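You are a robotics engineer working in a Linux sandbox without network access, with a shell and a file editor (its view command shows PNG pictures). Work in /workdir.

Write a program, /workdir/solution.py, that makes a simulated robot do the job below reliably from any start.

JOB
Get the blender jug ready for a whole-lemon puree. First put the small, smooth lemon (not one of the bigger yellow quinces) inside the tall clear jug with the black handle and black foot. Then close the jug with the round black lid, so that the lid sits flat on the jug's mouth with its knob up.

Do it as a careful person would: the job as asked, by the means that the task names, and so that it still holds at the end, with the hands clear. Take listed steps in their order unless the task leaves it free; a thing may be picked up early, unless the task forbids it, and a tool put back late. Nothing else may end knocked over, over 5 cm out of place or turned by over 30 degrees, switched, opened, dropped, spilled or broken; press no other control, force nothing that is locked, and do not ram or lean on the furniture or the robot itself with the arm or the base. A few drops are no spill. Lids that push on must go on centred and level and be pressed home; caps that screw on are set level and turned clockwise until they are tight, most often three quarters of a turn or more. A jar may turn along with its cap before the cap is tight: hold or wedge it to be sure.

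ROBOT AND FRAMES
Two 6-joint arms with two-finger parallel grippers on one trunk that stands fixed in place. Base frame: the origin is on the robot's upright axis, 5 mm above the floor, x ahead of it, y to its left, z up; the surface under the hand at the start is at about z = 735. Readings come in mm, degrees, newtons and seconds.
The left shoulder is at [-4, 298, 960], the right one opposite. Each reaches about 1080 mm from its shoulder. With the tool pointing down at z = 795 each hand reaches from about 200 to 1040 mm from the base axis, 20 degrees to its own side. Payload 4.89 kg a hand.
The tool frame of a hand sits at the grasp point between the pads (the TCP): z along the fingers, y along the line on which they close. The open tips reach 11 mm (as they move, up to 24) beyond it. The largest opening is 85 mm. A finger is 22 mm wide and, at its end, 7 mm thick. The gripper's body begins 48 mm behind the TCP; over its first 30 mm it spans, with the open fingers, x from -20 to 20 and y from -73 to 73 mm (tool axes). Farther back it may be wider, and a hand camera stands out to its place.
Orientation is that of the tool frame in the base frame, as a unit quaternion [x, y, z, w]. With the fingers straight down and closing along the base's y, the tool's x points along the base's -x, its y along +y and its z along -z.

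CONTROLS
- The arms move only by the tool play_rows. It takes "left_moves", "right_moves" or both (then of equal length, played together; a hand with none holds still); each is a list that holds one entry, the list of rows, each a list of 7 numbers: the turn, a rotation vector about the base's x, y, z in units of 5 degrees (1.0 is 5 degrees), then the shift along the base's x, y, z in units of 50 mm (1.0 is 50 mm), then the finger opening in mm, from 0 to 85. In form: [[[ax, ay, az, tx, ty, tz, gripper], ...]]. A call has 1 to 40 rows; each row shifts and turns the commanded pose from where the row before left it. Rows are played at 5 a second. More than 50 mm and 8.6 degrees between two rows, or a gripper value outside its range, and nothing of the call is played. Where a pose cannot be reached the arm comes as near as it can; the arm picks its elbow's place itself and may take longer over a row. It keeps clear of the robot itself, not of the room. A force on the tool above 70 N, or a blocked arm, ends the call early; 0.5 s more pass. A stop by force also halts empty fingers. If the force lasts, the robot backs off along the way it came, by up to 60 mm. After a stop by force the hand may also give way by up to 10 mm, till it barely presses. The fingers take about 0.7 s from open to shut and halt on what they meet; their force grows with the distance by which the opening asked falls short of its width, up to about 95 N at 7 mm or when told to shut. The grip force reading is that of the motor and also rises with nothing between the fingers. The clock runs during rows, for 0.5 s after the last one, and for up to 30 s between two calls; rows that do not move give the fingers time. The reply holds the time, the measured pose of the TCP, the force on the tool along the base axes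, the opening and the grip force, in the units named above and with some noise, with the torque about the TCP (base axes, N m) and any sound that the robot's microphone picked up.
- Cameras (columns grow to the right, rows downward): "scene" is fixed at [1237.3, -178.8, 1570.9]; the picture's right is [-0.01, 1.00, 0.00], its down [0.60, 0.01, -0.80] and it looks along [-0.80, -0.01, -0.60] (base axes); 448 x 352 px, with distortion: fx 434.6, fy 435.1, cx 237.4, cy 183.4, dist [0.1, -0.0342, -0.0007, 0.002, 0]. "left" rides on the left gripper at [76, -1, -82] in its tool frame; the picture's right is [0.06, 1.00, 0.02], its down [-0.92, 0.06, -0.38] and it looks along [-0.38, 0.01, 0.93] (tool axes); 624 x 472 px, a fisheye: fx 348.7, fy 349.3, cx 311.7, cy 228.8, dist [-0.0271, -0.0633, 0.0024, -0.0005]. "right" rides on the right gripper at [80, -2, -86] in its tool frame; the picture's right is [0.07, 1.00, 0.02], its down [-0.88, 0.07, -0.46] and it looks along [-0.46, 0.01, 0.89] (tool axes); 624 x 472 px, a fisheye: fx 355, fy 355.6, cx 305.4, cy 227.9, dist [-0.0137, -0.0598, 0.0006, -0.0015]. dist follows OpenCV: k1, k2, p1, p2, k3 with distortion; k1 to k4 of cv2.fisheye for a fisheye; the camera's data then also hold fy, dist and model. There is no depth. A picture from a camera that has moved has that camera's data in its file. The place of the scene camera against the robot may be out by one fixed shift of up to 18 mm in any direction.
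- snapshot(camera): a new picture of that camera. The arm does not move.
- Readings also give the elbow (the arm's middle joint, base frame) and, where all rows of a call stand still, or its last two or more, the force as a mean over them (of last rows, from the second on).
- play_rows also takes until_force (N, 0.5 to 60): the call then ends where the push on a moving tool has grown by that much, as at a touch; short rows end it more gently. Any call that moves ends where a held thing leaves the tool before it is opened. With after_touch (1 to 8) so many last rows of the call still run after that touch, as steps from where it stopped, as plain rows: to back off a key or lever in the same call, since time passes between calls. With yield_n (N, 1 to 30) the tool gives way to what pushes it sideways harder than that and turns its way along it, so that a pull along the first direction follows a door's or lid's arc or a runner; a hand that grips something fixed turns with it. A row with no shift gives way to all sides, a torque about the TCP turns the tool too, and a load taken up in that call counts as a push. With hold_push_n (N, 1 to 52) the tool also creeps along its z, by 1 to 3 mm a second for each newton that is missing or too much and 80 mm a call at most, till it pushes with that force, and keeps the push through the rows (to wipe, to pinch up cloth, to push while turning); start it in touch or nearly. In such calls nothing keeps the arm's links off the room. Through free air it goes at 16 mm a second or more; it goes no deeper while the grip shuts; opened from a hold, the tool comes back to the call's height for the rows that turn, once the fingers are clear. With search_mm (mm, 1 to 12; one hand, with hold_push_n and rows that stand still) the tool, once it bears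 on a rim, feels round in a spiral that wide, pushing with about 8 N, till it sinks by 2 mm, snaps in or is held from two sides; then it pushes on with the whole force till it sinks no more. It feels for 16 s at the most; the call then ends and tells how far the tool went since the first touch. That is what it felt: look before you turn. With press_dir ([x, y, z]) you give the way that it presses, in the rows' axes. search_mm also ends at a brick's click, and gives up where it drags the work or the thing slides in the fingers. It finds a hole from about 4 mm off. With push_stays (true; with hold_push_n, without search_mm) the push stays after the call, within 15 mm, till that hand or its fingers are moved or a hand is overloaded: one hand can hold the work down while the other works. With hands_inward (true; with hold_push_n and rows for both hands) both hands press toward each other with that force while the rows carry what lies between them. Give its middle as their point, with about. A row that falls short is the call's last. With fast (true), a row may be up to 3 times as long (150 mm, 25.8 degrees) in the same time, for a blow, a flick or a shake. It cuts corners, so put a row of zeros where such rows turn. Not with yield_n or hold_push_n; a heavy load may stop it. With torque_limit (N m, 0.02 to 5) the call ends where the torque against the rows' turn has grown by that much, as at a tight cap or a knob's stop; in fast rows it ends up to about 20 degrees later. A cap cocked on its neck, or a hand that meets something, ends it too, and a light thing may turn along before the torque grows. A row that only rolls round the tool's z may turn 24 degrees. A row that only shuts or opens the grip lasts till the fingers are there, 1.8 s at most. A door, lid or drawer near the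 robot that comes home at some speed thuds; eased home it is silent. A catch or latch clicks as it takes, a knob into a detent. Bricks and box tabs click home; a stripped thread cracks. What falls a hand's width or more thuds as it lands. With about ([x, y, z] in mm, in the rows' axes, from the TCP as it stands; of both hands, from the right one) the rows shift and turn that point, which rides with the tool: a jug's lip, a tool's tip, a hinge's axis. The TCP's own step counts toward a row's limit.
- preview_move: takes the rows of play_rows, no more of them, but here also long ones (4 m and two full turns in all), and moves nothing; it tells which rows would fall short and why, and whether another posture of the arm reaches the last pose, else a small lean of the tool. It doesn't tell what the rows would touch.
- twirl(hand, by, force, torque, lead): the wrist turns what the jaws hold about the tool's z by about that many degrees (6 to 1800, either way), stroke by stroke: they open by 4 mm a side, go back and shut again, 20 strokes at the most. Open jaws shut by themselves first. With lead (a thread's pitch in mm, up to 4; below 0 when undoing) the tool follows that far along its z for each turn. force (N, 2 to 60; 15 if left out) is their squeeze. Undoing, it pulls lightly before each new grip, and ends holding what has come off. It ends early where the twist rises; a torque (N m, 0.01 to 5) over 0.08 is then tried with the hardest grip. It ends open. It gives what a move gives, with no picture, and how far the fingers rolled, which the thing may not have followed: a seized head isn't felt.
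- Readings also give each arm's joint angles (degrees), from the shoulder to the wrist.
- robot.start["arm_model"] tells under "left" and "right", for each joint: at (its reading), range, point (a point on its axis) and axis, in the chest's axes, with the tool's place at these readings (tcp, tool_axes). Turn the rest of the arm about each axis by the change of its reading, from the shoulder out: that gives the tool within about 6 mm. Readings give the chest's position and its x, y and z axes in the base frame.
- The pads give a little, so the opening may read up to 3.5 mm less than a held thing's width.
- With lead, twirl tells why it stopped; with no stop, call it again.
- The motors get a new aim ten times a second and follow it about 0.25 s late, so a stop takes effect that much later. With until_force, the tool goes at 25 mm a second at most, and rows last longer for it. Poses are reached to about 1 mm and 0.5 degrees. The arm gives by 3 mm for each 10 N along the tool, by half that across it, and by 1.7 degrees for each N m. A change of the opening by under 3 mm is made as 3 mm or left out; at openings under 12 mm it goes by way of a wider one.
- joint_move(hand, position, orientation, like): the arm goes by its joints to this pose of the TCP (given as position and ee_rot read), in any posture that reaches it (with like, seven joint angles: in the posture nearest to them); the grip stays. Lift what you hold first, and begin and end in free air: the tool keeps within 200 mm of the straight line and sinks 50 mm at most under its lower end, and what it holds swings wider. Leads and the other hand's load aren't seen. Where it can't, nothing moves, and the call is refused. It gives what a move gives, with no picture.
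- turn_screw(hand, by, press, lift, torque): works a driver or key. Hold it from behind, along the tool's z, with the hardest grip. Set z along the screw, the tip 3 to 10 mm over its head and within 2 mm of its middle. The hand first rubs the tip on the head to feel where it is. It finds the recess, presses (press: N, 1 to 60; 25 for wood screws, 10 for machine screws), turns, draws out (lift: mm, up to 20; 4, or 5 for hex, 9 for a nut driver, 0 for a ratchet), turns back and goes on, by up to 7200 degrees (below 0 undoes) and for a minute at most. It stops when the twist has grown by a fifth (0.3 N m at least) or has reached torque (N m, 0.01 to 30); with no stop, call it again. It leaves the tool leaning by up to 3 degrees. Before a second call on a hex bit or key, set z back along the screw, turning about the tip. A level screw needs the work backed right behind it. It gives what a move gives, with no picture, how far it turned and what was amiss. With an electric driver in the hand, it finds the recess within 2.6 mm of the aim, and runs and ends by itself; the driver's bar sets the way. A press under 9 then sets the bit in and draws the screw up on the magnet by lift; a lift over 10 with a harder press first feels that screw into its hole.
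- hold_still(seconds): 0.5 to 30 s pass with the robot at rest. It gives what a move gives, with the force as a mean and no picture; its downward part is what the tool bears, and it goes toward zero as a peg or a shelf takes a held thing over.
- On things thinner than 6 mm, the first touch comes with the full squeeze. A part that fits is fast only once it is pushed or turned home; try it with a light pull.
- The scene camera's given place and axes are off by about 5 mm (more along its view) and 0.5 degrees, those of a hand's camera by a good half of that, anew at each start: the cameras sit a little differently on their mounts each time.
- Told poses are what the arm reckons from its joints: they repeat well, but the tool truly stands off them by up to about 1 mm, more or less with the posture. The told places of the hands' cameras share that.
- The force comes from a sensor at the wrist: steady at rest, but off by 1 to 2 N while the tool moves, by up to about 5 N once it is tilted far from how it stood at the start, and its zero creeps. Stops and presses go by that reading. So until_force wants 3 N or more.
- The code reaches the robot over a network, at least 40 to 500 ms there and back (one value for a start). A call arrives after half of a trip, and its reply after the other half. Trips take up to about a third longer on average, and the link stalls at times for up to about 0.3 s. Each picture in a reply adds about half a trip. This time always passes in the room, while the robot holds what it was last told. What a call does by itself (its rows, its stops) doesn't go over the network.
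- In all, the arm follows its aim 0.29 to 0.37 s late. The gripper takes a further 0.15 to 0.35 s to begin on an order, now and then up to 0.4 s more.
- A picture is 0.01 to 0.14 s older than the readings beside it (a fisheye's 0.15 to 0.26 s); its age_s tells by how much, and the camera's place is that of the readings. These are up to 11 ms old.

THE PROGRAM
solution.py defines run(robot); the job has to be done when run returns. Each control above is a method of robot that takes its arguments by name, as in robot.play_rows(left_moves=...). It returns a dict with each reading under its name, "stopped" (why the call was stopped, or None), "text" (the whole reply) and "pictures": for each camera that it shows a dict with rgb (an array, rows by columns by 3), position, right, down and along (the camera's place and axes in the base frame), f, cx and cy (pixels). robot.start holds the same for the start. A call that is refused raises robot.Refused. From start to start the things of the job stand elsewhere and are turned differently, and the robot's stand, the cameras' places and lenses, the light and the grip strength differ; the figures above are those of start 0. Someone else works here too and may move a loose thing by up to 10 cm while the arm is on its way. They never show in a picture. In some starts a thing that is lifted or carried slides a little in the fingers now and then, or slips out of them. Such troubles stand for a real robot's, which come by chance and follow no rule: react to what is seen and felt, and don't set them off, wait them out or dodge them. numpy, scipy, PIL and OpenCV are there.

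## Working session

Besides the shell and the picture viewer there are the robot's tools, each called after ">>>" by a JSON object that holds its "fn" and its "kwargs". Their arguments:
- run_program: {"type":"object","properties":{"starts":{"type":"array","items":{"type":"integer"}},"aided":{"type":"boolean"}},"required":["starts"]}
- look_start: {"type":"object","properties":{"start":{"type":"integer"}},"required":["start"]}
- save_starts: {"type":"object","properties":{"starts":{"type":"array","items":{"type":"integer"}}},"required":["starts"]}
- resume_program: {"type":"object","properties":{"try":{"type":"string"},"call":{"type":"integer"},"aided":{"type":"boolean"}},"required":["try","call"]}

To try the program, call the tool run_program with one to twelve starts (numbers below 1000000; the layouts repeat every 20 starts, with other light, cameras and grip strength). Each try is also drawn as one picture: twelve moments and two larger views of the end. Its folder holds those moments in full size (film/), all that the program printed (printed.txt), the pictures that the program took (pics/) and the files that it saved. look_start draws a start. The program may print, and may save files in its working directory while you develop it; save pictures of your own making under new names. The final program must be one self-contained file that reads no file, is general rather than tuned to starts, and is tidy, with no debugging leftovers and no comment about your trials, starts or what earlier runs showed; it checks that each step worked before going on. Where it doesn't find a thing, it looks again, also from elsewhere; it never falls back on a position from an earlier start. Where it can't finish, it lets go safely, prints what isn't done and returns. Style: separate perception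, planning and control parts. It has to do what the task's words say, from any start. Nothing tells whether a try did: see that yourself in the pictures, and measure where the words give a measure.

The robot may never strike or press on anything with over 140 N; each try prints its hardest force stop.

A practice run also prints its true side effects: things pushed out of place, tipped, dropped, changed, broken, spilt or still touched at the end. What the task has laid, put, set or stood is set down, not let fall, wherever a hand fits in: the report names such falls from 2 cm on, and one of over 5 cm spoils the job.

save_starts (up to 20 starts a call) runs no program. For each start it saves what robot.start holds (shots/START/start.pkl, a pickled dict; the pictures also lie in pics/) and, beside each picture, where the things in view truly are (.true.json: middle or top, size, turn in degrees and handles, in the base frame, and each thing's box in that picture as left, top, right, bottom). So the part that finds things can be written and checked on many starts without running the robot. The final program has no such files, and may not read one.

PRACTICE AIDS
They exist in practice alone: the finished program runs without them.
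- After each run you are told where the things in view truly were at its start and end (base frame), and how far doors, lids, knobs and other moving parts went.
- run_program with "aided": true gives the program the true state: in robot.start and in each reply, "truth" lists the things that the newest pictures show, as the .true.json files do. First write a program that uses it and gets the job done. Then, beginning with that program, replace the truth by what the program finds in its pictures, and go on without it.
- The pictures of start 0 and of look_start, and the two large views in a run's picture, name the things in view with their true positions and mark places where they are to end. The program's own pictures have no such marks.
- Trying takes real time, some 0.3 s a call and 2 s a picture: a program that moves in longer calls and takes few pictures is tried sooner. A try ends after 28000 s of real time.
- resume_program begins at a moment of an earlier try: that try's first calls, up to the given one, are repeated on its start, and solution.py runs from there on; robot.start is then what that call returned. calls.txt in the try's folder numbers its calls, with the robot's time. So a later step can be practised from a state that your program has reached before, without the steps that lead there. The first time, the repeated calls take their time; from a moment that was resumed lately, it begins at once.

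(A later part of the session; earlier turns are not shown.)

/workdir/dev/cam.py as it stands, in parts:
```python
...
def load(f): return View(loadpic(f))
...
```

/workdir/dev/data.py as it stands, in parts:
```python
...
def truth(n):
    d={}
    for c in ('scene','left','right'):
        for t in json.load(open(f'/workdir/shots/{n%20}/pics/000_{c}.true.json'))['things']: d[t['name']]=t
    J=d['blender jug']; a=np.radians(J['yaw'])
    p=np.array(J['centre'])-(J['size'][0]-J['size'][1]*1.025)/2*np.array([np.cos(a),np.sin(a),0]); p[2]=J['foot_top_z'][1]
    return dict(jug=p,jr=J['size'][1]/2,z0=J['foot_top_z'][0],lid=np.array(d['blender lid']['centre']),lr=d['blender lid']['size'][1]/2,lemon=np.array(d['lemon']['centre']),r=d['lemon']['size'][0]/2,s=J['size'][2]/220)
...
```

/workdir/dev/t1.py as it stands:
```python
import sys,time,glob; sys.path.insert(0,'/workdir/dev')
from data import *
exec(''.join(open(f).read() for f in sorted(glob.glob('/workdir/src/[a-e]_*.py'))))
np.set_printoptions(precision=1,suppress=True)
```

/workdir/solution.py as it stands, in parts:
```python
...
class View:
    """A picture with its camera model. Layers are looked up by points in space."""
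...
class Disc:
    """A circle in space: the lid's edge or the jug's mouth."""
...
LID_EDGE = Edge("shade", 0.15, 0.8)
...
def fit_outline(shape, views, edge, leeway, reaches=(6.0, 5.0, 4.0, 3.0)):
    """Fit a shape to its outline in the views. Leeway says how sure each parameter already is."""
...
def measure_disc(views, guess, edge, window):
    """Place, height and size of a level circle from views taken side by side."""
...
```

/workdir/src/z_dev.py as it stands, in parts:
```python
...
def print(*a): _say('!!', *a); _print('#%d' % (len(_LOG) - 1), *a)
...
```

```bash
cd /workdir; sed -n '1,60p' solution.py; grep -n "^def \|^class \|^# " solution.py | sed -n '1,200p'
```

```text
"""Put the lemon into the blender jug, then close the jug with its lid.

Lengths are in mm, angles in degrees and forces in N, all in the base frame
unless a name or a docstring says otherwise.
"""
from dataclasses import dataclass, field, replace
from functools import cached_property

import cv2
import numpy as np
from scipy import ndimage
from scipy.optimize import least_squares
from scipy.spatial import cKDTree
from scipy.spatial.transform import Rotation

HANDS = ("left", "right")
SIDE = {"left": 1, "right": -1}
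OTHER = {"left": "right", "right": "left"}
UP = np.array([0.0, 0.0, 1.0])
FULL_OPENING = 85.0

# Proportions of the blender, in lid radii. They say where to start looking and feeling.
LID_EDGE_HEIGHT = 0.24   # the lid's edge above its underside
LID_HEIGHT = 0.53        # the knob's top above the underside
LID_PLUG_DEPTH = 0.165   # the part that enters the mouth
KNOB_WIDTH = 0.71
MOUTH_RADIUS = 0.94
JUG_HEIGHT = 2.77
HANDLE_REACH = 1.67      # from the jug's axis
FOOT_RADIUS = 0.69
FOOT_HEIGHT = 0.36
HUB_RADIUS = 0.39        # the steel disc in the jug's floor
LEMON_RADIUS = 0.40


def unit(vectors):
    vectors = np.asarray(vectors, float)
    return vectors / np.maximum(np.linalg.norm(vectors, axis=-1, keepdims=True), 1e-9)


def heading(azimuth):
    """Level unit vector(s) at the given azimuth(s)."""
    angle = np.radians(azimuth)
    return np.stack([np.cos(angle), np.sin(angle), np.zeros_like(angle)], axis=-1)


def azimuth_of(vector):
    return float(np.degrees(np.arctan2(vector[1], vector[0])))


def at_height(point, height):
    return np.array([point[0], point[1], height], float)


def level_distance(a, b):
    return np.linalg.norm((np.asarray(a) - np.asarray(b))[..., :2], axis=-1)


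def plane_axes(normal):
    """Two unit vectors (rows) across the normal."""
22:# Proportions of the blender, in lid radii. They say where to start looking and feeling.
36:def unit(vectors):
41:def heading(azimuth):
47:def azimuth_of(vector):
51:def at_height(point, height):
55:def level_distance(a, b):
59:def plane_axes(normal):
65:def box_points(xs, ys, zs):
70:class Pose:
92:def tip_reach(opening):
97:# ----------------------------------------------------------------------------
98:# Perception
99:# ----------------------------------------------------------------------------
101:class View:
199:class Shot:
212:def mount_error(shots):
241:class Disc:
273:class Ball:
293:class Edge:
311:def edge_rays(view, shape, edge, reach):
339:def fit_outline(shape, views, edge, leeway, reaches=(6.0, 5.0, 4.0, 3.0)):
362:def search_circle(view, edge, centre, normal, radii, window):
387:class PlanView:
425:def worktop_plan():
429:def local_plan(centre, half_width):
433:def best_views(views, shape, count):
441:def inside_values(view, shape, layer, extent=0.85):
451:def is_lid(views, disc):
458:def fit_far_lid(views, guess):
465:def find_lid(views, heights):
485:def find_jug_feet(views, worktop, lid_radius, plan):
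499:def measure_disc(views, guess, edge, window):
509:def cross_circles(views, circles):
518:def track_disc(view, disc, edge, window):
526:def foot_share(views, mouth, worktop):
533:def track_mouth(views, mouth, worktop):
541:def is_mouth(views, disc, worktop, lid_radius):
548:def find_handle(views, mouth):
558:def fit_tilted_lid(views, guess):
563:def find_fruit(views, worktop, plan):
583:def measure_ball(views, guess, edge, window):
594:def track_ball(view, ball, window):
604:def refine_ball(views, ball):
609:def leaves_came_along(before, after):
618:def clutter_points(views, ball, worktop):
640:def skin(view, ball):
649:def lemon_doubt(views, ball, floor, lemon_radius):
661:def likely_lemons(views, worktop, lemon_radius, plan):
667:def looks_yellow(view, ball):
671:def holds_lemon(views, mouth, worktop):
681:def looks_unchanged(before, after, centre, half_width):
689:# ----------------------------------------------------------------------------
690:# Planning
691:# ----------------------------------------------------------------------------
698:class Chain:
740:def tool_rotation(azimuth=180.0, lean=0.0):
745:def poses_between(start, end, step):
755:def homeward(chain, point):
759:def raised(chain, pose, height):
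767:def route(chain, start, end, safe_height):
774:def poses_over(chain, target, offsets, least_height):
788:def pose_down_on(chain, point):
797:def pose_aside(chain, hand, things, height):
806:def hand_parts(opening, closed):
819:def jug_points(mouth, handle_azimuth, worktop):
828:def shift_clear(lid, mouth, jug):
837:def clearest_grasp(chain, poses, parts, obstacles, floor):
859:def lemon_opening(lemon):
863:def plan_lemon_grasp(chain, lemon, obstacles, worktop):
870:def knob_opening(lid):
874:def knob_top(lid):
878:def levelling(disc):
883:def plan_lid_grasp(chain, lid, least_lean, obstacles, worktop):
891:def seated_lid(mouth, lid):
896:def seating_pose(chain, mouth, lid_in_tool, lean):
902:def entry_depth(mouth, opening, lean):
910:def handover_poses(giver, height):
917:def sits_flat(lid, mouth):
922:# ----------------------------------------------------------------------------
923:# Control
924:# ----------------------------------------------------------------------------
931:class Trouble(Exception):
935:def require(value, complaint):
942:class Load:
948:class Arm:
1056:# ----------------------------------------------------------------------------
1057:# The job
1058:# ----------------------------------------------------------------------------
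1064:# Where each hand looks from (ahead, and to its own side); one set after the other.
1067:# Where the tool stands, in its own axes, from a thing that it measures.
1074:class Job:
1457:def run(robot):
```

```bash
cd /workdir/dev; cat data.py | head -60; cat > x2.py <<'E'
from t1 import *
import os
for n in range(280,300):
    d=glob.glob(f'../runs/07[01]_start{n}')[0]; vs=[]
    fs=sorted(glob.glob(d+'/pics/*.png'))[-2:]
    for f in fs:
        p=json.load(open(f[:-3]+'json')); p['rgb']=cv2.imread(f)[...,::-1].copy(); vs.append(View(p))
    T=truth(n-40 if n<300 else n)
    print(n,[os.path.basename(f) for f in fs],{k:(np.round(v,1) if not isinstance(v,(dict,list)) else v) for k,v in T.items() if k in('jug','lr','s')})
E
python3 x2.py; sed -n 1290,1467p ../solution.py
```

```text
import pickle,glob,json,numpy as np
def truth(n):
    d={}
    for c in ('scene','left','right'):
        for t in json.load(open(f'/workdir/shots/{n%20}/pics/000_{c}.true.json'))['things']: d[t['name']]=t
    J=d['blender jug']; a=np.radians(J['yaw'])
    p=np.array(J['centre'])-(J['size'][0]-J['size'][1]*1.025)/2*np.array([np.cos(a),np.sin(a),0]); p[2]=J['foot_top_z'][1]
    return dict(jug=p,jr=J['size'][1]/2,z0=J['foot_top_z'][0],lid=np.array(d['blender lid']['centre']),lr=d['blender lid']['size'][1]/2,lemon=np.array(d['lemon']['centre']),r=d['lemon']['size'][0]/2,s=J['size'][2]/220)
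def snaps(run,tag):
    return [(f.split('_')[-2],pickle.load(open(f,'rb'))) for f in sorted(glob.glob(f'/workdir/runs/{run}/snap*_{tag}.pkl'))]
def start(n): return pickle.load(open(f'/workdir/shots/{n}/start.pkl','rb'))
S6=[1,2,3,4,8,11,13,15,18,19]
280 ['141_left.png', '143_left.png'] {'jug': array([ 468.8,   23. , 1008. ]), 'lr': np.float64(77.5), 's': np.float64(1.0)}
281 ['104_left.png', '107_left.png'] {'jug': array([672.2,  68.1, 994. ]), 'lr': np.float64(75.5), 's': np.float64(1.0)}
282 ['102_left.png', '105_left.png'] {'jug': array([ 554.5,    6.7, 1001. ]), 'lr': np.float64(77.0), 's': np.float64(1.0)}
283 ['142_left.png', '144_left.png'] {'jug': array([480.2,  98.4, 879. ]), 'lr': np.float64(67.5), 's': np.float64(0.9)}
284 ['103_left.png', '106_left.png'] {'jug': array([ 486.3,  110.9, 1017. ]), 'lr': np.float64(77.0), 's': np.float64(1.0)}
285 ['110_left.png', '112_left.png'] {'jug': array([541.5,  40.2, 994. ]), 'lr': np.float64(76.5), 's': np.float64(1.0)}
286 ['139_left.png', '141_left.png'] {'jug': array([507.5,  81.5, 965. ]), 'lr': np.float64(74.0), 's': np.float64(1.0)}
287 ['100_left.png', '103_left.png'] {'jug': array([439.7,  55.1, 907. ]), 'lr': np.float64(70.0), 's': np.float64(0.9)}
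288 ['102_left.png', '104_left.png'] {'jug': array([543.5, 190.4, 887. ]), 'lr': np.float64(68.0), 's': np.float64(0.9)}
289 ['103_left.png', '106_left.png'] {'jug': array([454.5,  50.5, 961. ]), 'lr': np.float64(74.0), 's': np.float64(1.0)}
290 ['100_left.png', '103_left.png'] {'jug': array([598.1,  31.6, 883. ]), 'lr': np.float64(67.5), 's': np.float64(0.9)}
291 ['104_left.png', '106_left.png'] {'jug': array([465. ,  64.9, 911. ]), 'lr': np.float64(69.5), 's': np.float64(0.9)}
292 ['140_left.png', '142_left.png'] {'jug': array([625.3,  11.9, 890. ]), 'lr': np.float64(68.5), 's': np.float64(0.9)}
293 ['103_left.png', '105_left.png'] {'jug': array([485.2, 172.4, 881. ]), 'lr': np.float64(67.0), 's': np.float64(0.9)}
294 ['150_left.png', '152_left.png'] {'jug': array([353.2,  28.6, 884. ]), 'lr': np.float64(67.5), 's': np.float64(0.9)}
295 ['104_left.png', '106_left.png'] {'jug': array([529.6,  45.5, 965. ]), 'lr': np.float64(74.0), 's': np.float64(1.0)}
296 ['140_left.png', '142_left.png'] {'jug': array([546.4,  53.7, 973. ]), 'lr': np.float64(74.0), 's': np.float64(1.0)}
297 ['138_left.png', '141_left.png'] {'jug': array([652.8,  67.9, 910. ]), 'lr': np.float64(68.5), 's': np.float64(0.9)}
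298 ['100_left.png', '102_left.png'] {'jug': array([ 541.1,   56.8, 1005. ]), 'lr': np.float64(76.0), 's': np.float64(1.0)}
299 ['101_left.png', '104_left.png'] {'jug': array([450.1, 119.2, 877. ]), 'lr': np.float64(67.0), 's': np.float64(0.9)}
        if not pose_down_on(arm.chain, self.mouth.centre):
            arm, reference = self.hand_over(arm), None
        self.lower_lemon(arm, reference or self.aim_at_jug(arm))
        require(self.locate_jug(arm), "the lemon is not in the jug")

    def aim_at_jug(self, arm, *keep_clear):
        """Measure the jug with the hand that is to fill it. Returns the other hand's view of the jug."""
        self.park(self.other(arm))
        self.locate_jug(arm)
        return self.watch_jug(self.other(arm), *keep_clear)

    def take_lemon(self, arm, views):
        lemon = self.lemon
        clutter = clutter_points(views + best_views(self.views, lemon, 3), lemon, self.worktop)
        grasp = require(plan_lemon_grasp(arm.chain, lemon, np.vstack([clutter, self.jug]), self.worktop),
                        "the lemon is out of reach")
        arm.set_grip(lemon_opening(lemon))
        self.travel(arm, grasp.offset([0, 0, -APPROACH]))
        seen = track_ball(arm.look(), lemon, 20.0)
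        require(seen.support > 0.45 and np.linalg.norm(seen.centre - lemon.centre) < 10, "the lemon has moved")
        grasp = grasp.shifted(seen.centre - lemon.centre)
        arm.feel_toward(grasp, 6)
        require(arm.short_of(grasp) < 8, "something is in the fingers' way")
        require(self.lemon_in_hand(arm, arm.look()), "the lemon is not between the fingers")
        arm.grip_gently(2 * lemon.radius)
        if not arm.grips():
            arm.release(lemon_opening(lemon))
            raise Trouble("the fingers missed the lemon")
        arm.load = Load(arm.pose, lemon_opening(lemon))
        before = arm.look()
        arm.move(arm.pose.offset([0, 0, -30]), step=6.0)
        if leaves_came_along(before, arm.look()):
            arm.put_down(arm.load.rest)
            raise Trouble("a twig was caught with the lemon")
        arm.withdraw()
        return arm

    def hand_over(self, giver):
        """Pass the lemon to the other hand, which is returned."""
        taker, load = self.other(giver), giver.load
        offered, taking = handover_poses(giver.hand, self.safe_height + 20)
        self.park(taker)
        self.travel(giver, offered)
        taker.set_grip(load.release)
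        self.travel(taker, taking.offset([0, 0, -APPROACH]))
        views = [giver.look(), taker.look()]
        held = require(self.lemon_in_hand(giver, views[0]), "the lemon is not to be seen in the fingers")
        taking = Pose(refine_ball(views, held).centre, taking.rotation).offset(-LEMON_IN_TOOL)
        taker.feel_toward(taking, 6)
        require(taker.short_of(taking) < 8, "the other hand did not get round the lemon")
        width = BULGE * 2 * held.radius
        taker.grip_gently(width)
        if not taker.grips():
            taker.release(load.release)
            raise Trouble("the other hand missed the lemon")
        giver.release(load.release)
        taker.load, taker.way_out = load, None
        giver.way_out = giver.pose.offset([0, 0, -APPROACH])
        taker.grip_gently(width)
        giver.withdraw()
        return taker

    def lower_lemon(self, arm, reference):
        """Take the lemon as deep into the mouth as the hand fits, and let go there."""
        at_rim = require(pose_down_on(arm.chain, self.mouth.centre), "the jug is out of reach")
        self.travel(arm, at_rim.shifted(60 * UP))
        self.check_jug(self.other(arm), reference)
        opening = arm.opening + 10
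        if arm.feel_toward(at_rim.shifted(-entry_depth(self.mouth, opening, at_rim.lean) * UP), 4):
            require(arm.pose.position[2] < self.mouth.centre[2], "the lemon met something over the jug's mouth")
            arm.move(arm.pose.shifted(10 * UP))
        self.check_jug(self.other(arm), reference)
        arm.release(opening)
        if self.lemon_in_hand(arm, arm.look()):
            arm.move(at_rim.shifted(10 * UP), step=8.0)
            arm.set_grip(FULL_OPENING)
        arm.withdraw()

    # The lid

    def close_jug(self):
        arm = self.laden_arm() or self.choose_arm(self.lid.centre, self.mouth.centre)
        watcher, reference = self.other(arm), None
        if not arm.load:
            self.measure_lid(arm)
            if sits_flat(self.lid, self.mouth):
                return
            if not self.covers_mouth(self.lid):
                require(self.locate_jug(arm), "the lemon is not in the jug")
                reference = self.watch_jug(watcher, self.lid.centre)
                reference.hide(self.lid.outline(reference.position)[0])
            self.take_lid(arm)
        if reference is None:
            self.park(arm)
            require(self.locate_jug(watcher), "the lemon is not in the jug")
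            reference = self.watch_jug(watcher)
        self.seat_lid(arm, reference)
        self.measure_lid(arm)
        require(sits_flat(self.lid, self.mouth), "the lid does not sit flat")

    def take_lid(self, arm):
        """Feel for the lid's face beside the knob, so that the pads cover the whole knob, and lift the lid."""
        lid = self.lid
        lean = require(pose_down_on(arm.chain, self.mouth.centre), "the jug is out of reach").lean
        grasp = require(plan_lid_grasp(arm.chain, lid, lean, self.jug, self.worktop), "the lid is out of reach")
        arm.set_grip(knob_opening(lid))
        self.travel(arm, grasp.shifted(50 * lid.normal))
        self.lid = track_disc(arm.look(), lid, LID_EDGE, 20.0)
        shift = self.lid.centre - lid.centre
        require(self.lid.support > 0.5 and np.linalg.norm(shift) < 12, "the lid has moved")
        grasp = grasp.shifted(shift)
        arm.move(grasp.shifted(35 * lid.normal))
        touched = arm.feel_toward(grasp.shifted(-12 * lid.normal), 4)
        require(touched and arm.short_of(grasp) < 12, "the finger tips did not come down beside the knob")
        closing_swing = tip_reach(KNOB_WIDTH * lid.radius) - tip_reach(arm.opening)
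        arm.move(arm.pose.shifted((closing_swing + 0.5) * lid.normal))
        self.lift_lid(arm)

    def lift_lid(self, arm):
        """Grip the knob, raise the lid a little and draw it clear of the jug. If it slides, it is put back."""
        grasp, opening, knob_width = arm.pose, arm.grip, KNOB_WIDTH * self.lid.radius
        self.lid_in_tool = self.lid.moved(grasp.inverse())
        require(np.linalg.norm(self.see_lid_in_tool(arm)) < 8, "the lid has moved")
        aside = np.zeros(3)
        if not self.covers_mouth(self.lid):
            aside = shift_clear(self.lid, self.mouth, self.jug)
            self.lid_rest = grasp.shifted(aside)
        arm.set_grip(knob_width)
        arm.set_grip(0)
        if not arm.grips() or abs(arm.opening - knob_width) > 12:
            arm.release(opening)
            raise Trouble("the fingers missed the knob")
        arm.load = Load(self.lid_rest, opening)
        arm.withdraw()
        if self.see_lid_in_tool(arm)[2] > 3:
            arm.put_down(grasp)
            raise Trouble("the lid slid in the fingers")
        if aside.any():
            arm.move(arm.pose.shifted(aside), step=12.0)

    def see_lid_in_tool(self, arm):
        """See how the lid sits between the fingers. Returns how far (tool axes) it has shifted there."""
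        view, expected = arm.look(), self.lid_in_tool
        seen = fit_tilted_lid([view], expected.moved(arm.pose))
        require(is_lid([view], seen), "the lid is not to be seen between the fingers")
        self.lid_in_tool = seen.moved(arm.pose.inverse())
        return self.lid_in_tool.centre - expected.centre

    def seat_lid(self, arm, reference):
        lean = arm.load.rest.lean
        self.travel(arm, seating_pose(arm.chain, self.mouth, self.lid_in_tool, lean).shifted(36 * UP))
        self.lid = seated_lid(self.mouth, self.lid)
        self.check_jug(self.other(arm), reference)
        self.see_lid_in_tool(arm)
        seat = seating_pose(arm.chain, self.mouth, self.lid_in_tool, lean)
        arm.move(seat.shifted(22 * UP), step=8.0)
        require(arm.feel_toward(seat.shifted(-8 * UP), 5), "the lid met no jug")
        too_high = seat.position[2] + 0.65 * LID_PLUG_DEPTH * self.lid.radius
        if arm.pose.position[2] > too_high:
            arm.press_down(20, search_mm=8)
        else:
            arm.press_down(20)
        require(arm.pose.position[2] < too_high, "the lid did not go into the mouth")
        arm.release(arm.load.release)
        arm.withdraw()


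def run(robot):
    job = Job(robot)
    filled = job.persist(job.fill_jug)
    closed = filled and job.persist(job.close_jug)
    job.finish()
    if closed:
        print("Done: the lemon is in the jug and the lid sits flat on its mouth.")
    elif filled:
        print("Not done: the lemon is in the jug, but the lid is not seated.")
    else:
        print("Not done: the lemon is not in the jug, and the jug is not closed.")
```

```bash
cd /workdir/runs/071_start294/pics; python3 -c "
import cv2,numpy as np
fs=['079_left','083_left','088_left','128_left','133_left','137_left','140_right','141_left','150_left']
im=[]
for f in fs:
    a=cv2.imread(f+'.png'); a=cv2.resize(a,(520,393)); cv2.putText(a,f,(5,20),0,.7,(0,255,255),2); im.append(a)
cv2.imwrite('/tmp/b.jpg',np.vstack([np.hstack(im[i:i+3]) for i in (0,3,6)]))"
```

```text
(no output)
```

View /tmp/b.jpg

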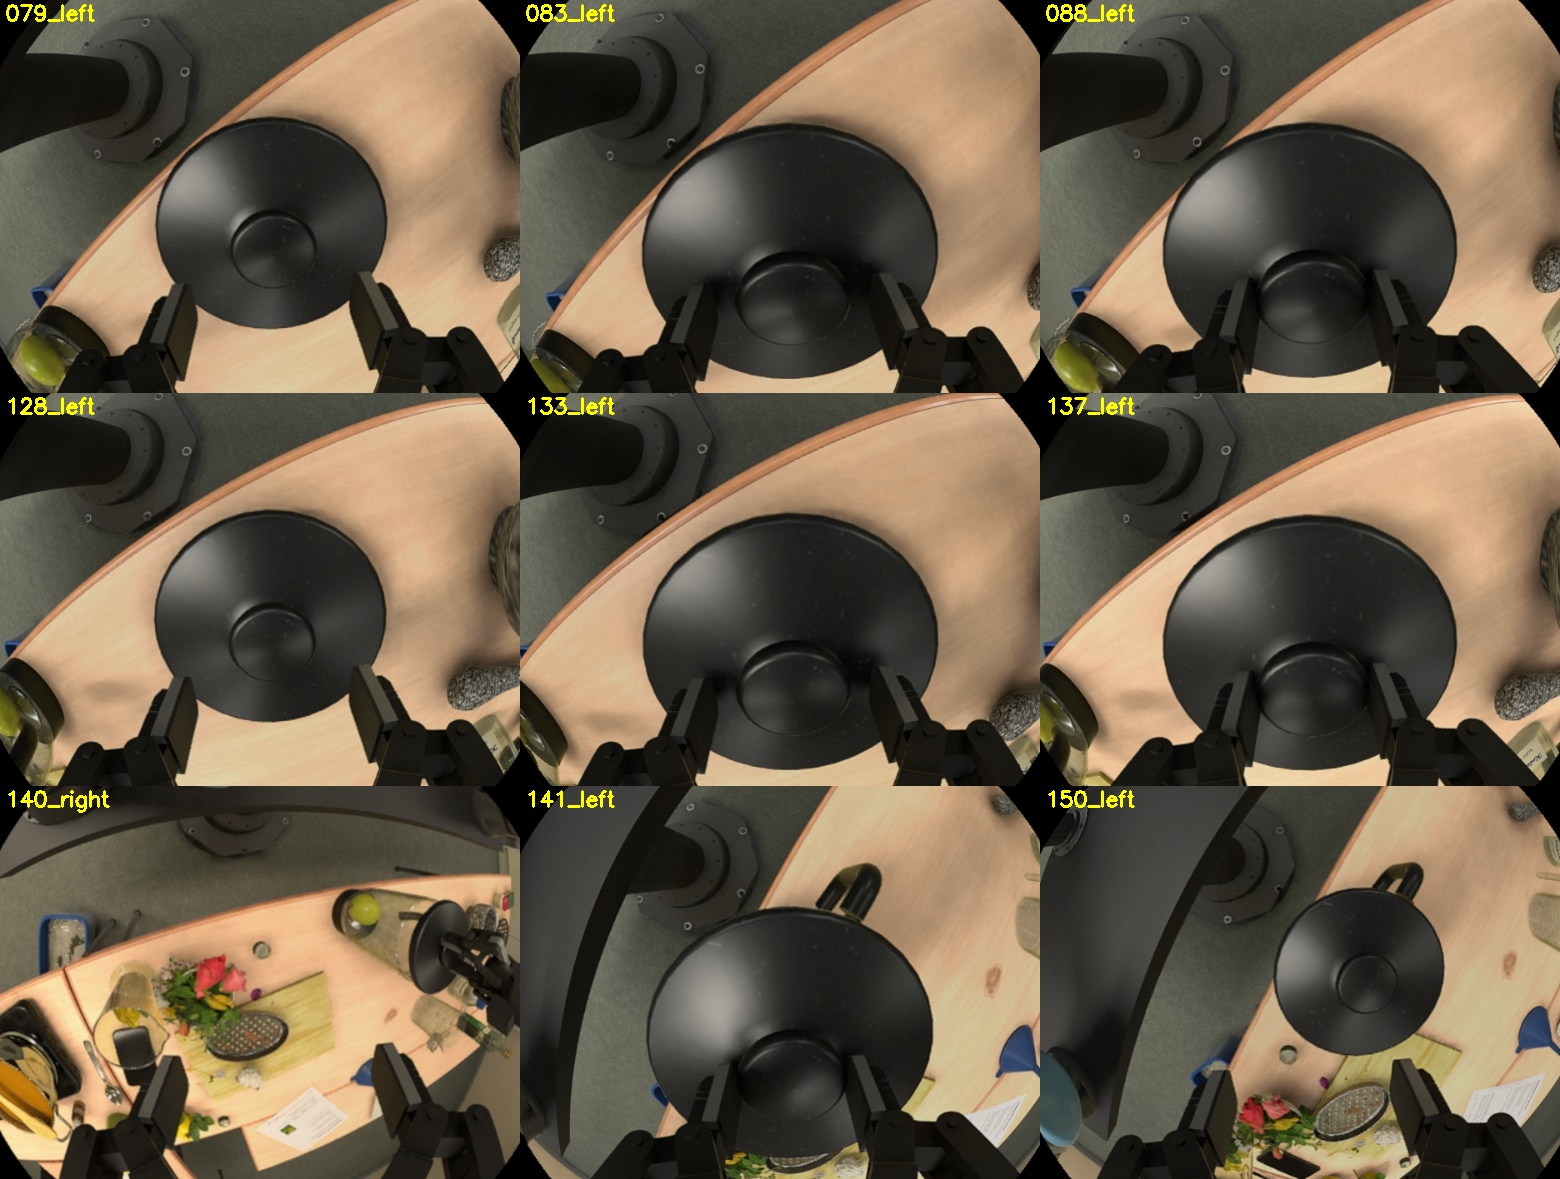

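```bash
cd /workdir/dev; cat > x2.py <<'E'
from t1 import *
for n in range(280,300):
    d=glob.glob(f'../runs/07[01]_start{n}')[0]; vs=[]
    for f in sorted(glob.glob(d+'/pics/*.png'))[-2:]:
        p=json.load(open(f[:-3]+'json')); p['rgb']=cv2.imread(f)[...,::-1].copy(); vs.append(View(p))
    T=truth(n); e=T['jug']+[0,0,8*T['s']]
    g=measure_disc(vs,Disc(np.array(e,float),T['lr']+1.2),LID_EDGE,25.)
    l=fit_outline(g,vs,LID_EDGE,[10,10,10,3,.15,.15],(8.,4.,2.))
    print(n,'tilt %.1f support %.2f'%(l.tilt,l.support),l.centre-T['jug'])
E
python3 x2.py; cd ..; python3 -m pyflakes solution.py 2>/dev/null; grep -n "open(\|pickle\|truth\|imwrite\|print(" solution.py
```

```text
280 tilt 0.3 support 0.97 [-3.8 -0.6  8.7]
281 tilt 0.6 support 0.99 [-2.2 -3.  11.1]
282 tilt 0.4 support 0.99 [-3.8 -1.3 12.4]
283 tilt 0.7 support 0.96 [ 2.1 -2.5  2.6]
284 tilt 0.6 support 0.97 [-1.7 -4.3  7.8]
285 tilt 0.2 support 0.98 [0.6 0.1 7.9]
286 tilt 0.4 support 1.00 [-3.  -0.3  6.7]
287 tilt 0.5 support 0.97 [ 1.4 -1.8  8.2]
288 tilt 0.5 support 0.97 [0.4 0.  7.1]
289 tilt 0.7 support 0.96 [-1.4  1.3 18.4]
290 tilt 0.8 support 0.97 [ 0.2 -2.8  3. ]
291 tilt 0.3 support 0.96 [-4.3  4.5  9.7]
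292 tilt 0.2 support 0.97 [-1.9 -2.8  3.2]
293 tilt 0.3 support 0.97 [-0.  -1.5  9.7]
294 tilt 0.8 support 0.97 [-6.3  5.7  6.7]
295 tilt 0.4 support 0.97 [ 0.7  0.  10.9]
296 tilt 0.5 support 0.98 [-1.4 -4.   4.9]
297 tilt 0.7 support 1.00 [ 0.  -0.5  5.5]
298 tilt 0.4 support 0.99 [-3.2 -0.4  8.3]
299 tilt 0.5 support 0.99 [-3.1  4.2  4.8]
1098:                print(f"Trouble: {trouble}.")
1112:                print(f"Trouble: {trouble}.")
1463:        print("Done: the lemon is in the jug and the lid sits flat on its mouth.")
1465:        print("Not done: the lemon is in the jug, but the lid is not seated.")
1467:        print("Not done: the lemon is not in the jug, and the jug is not closed.")
```

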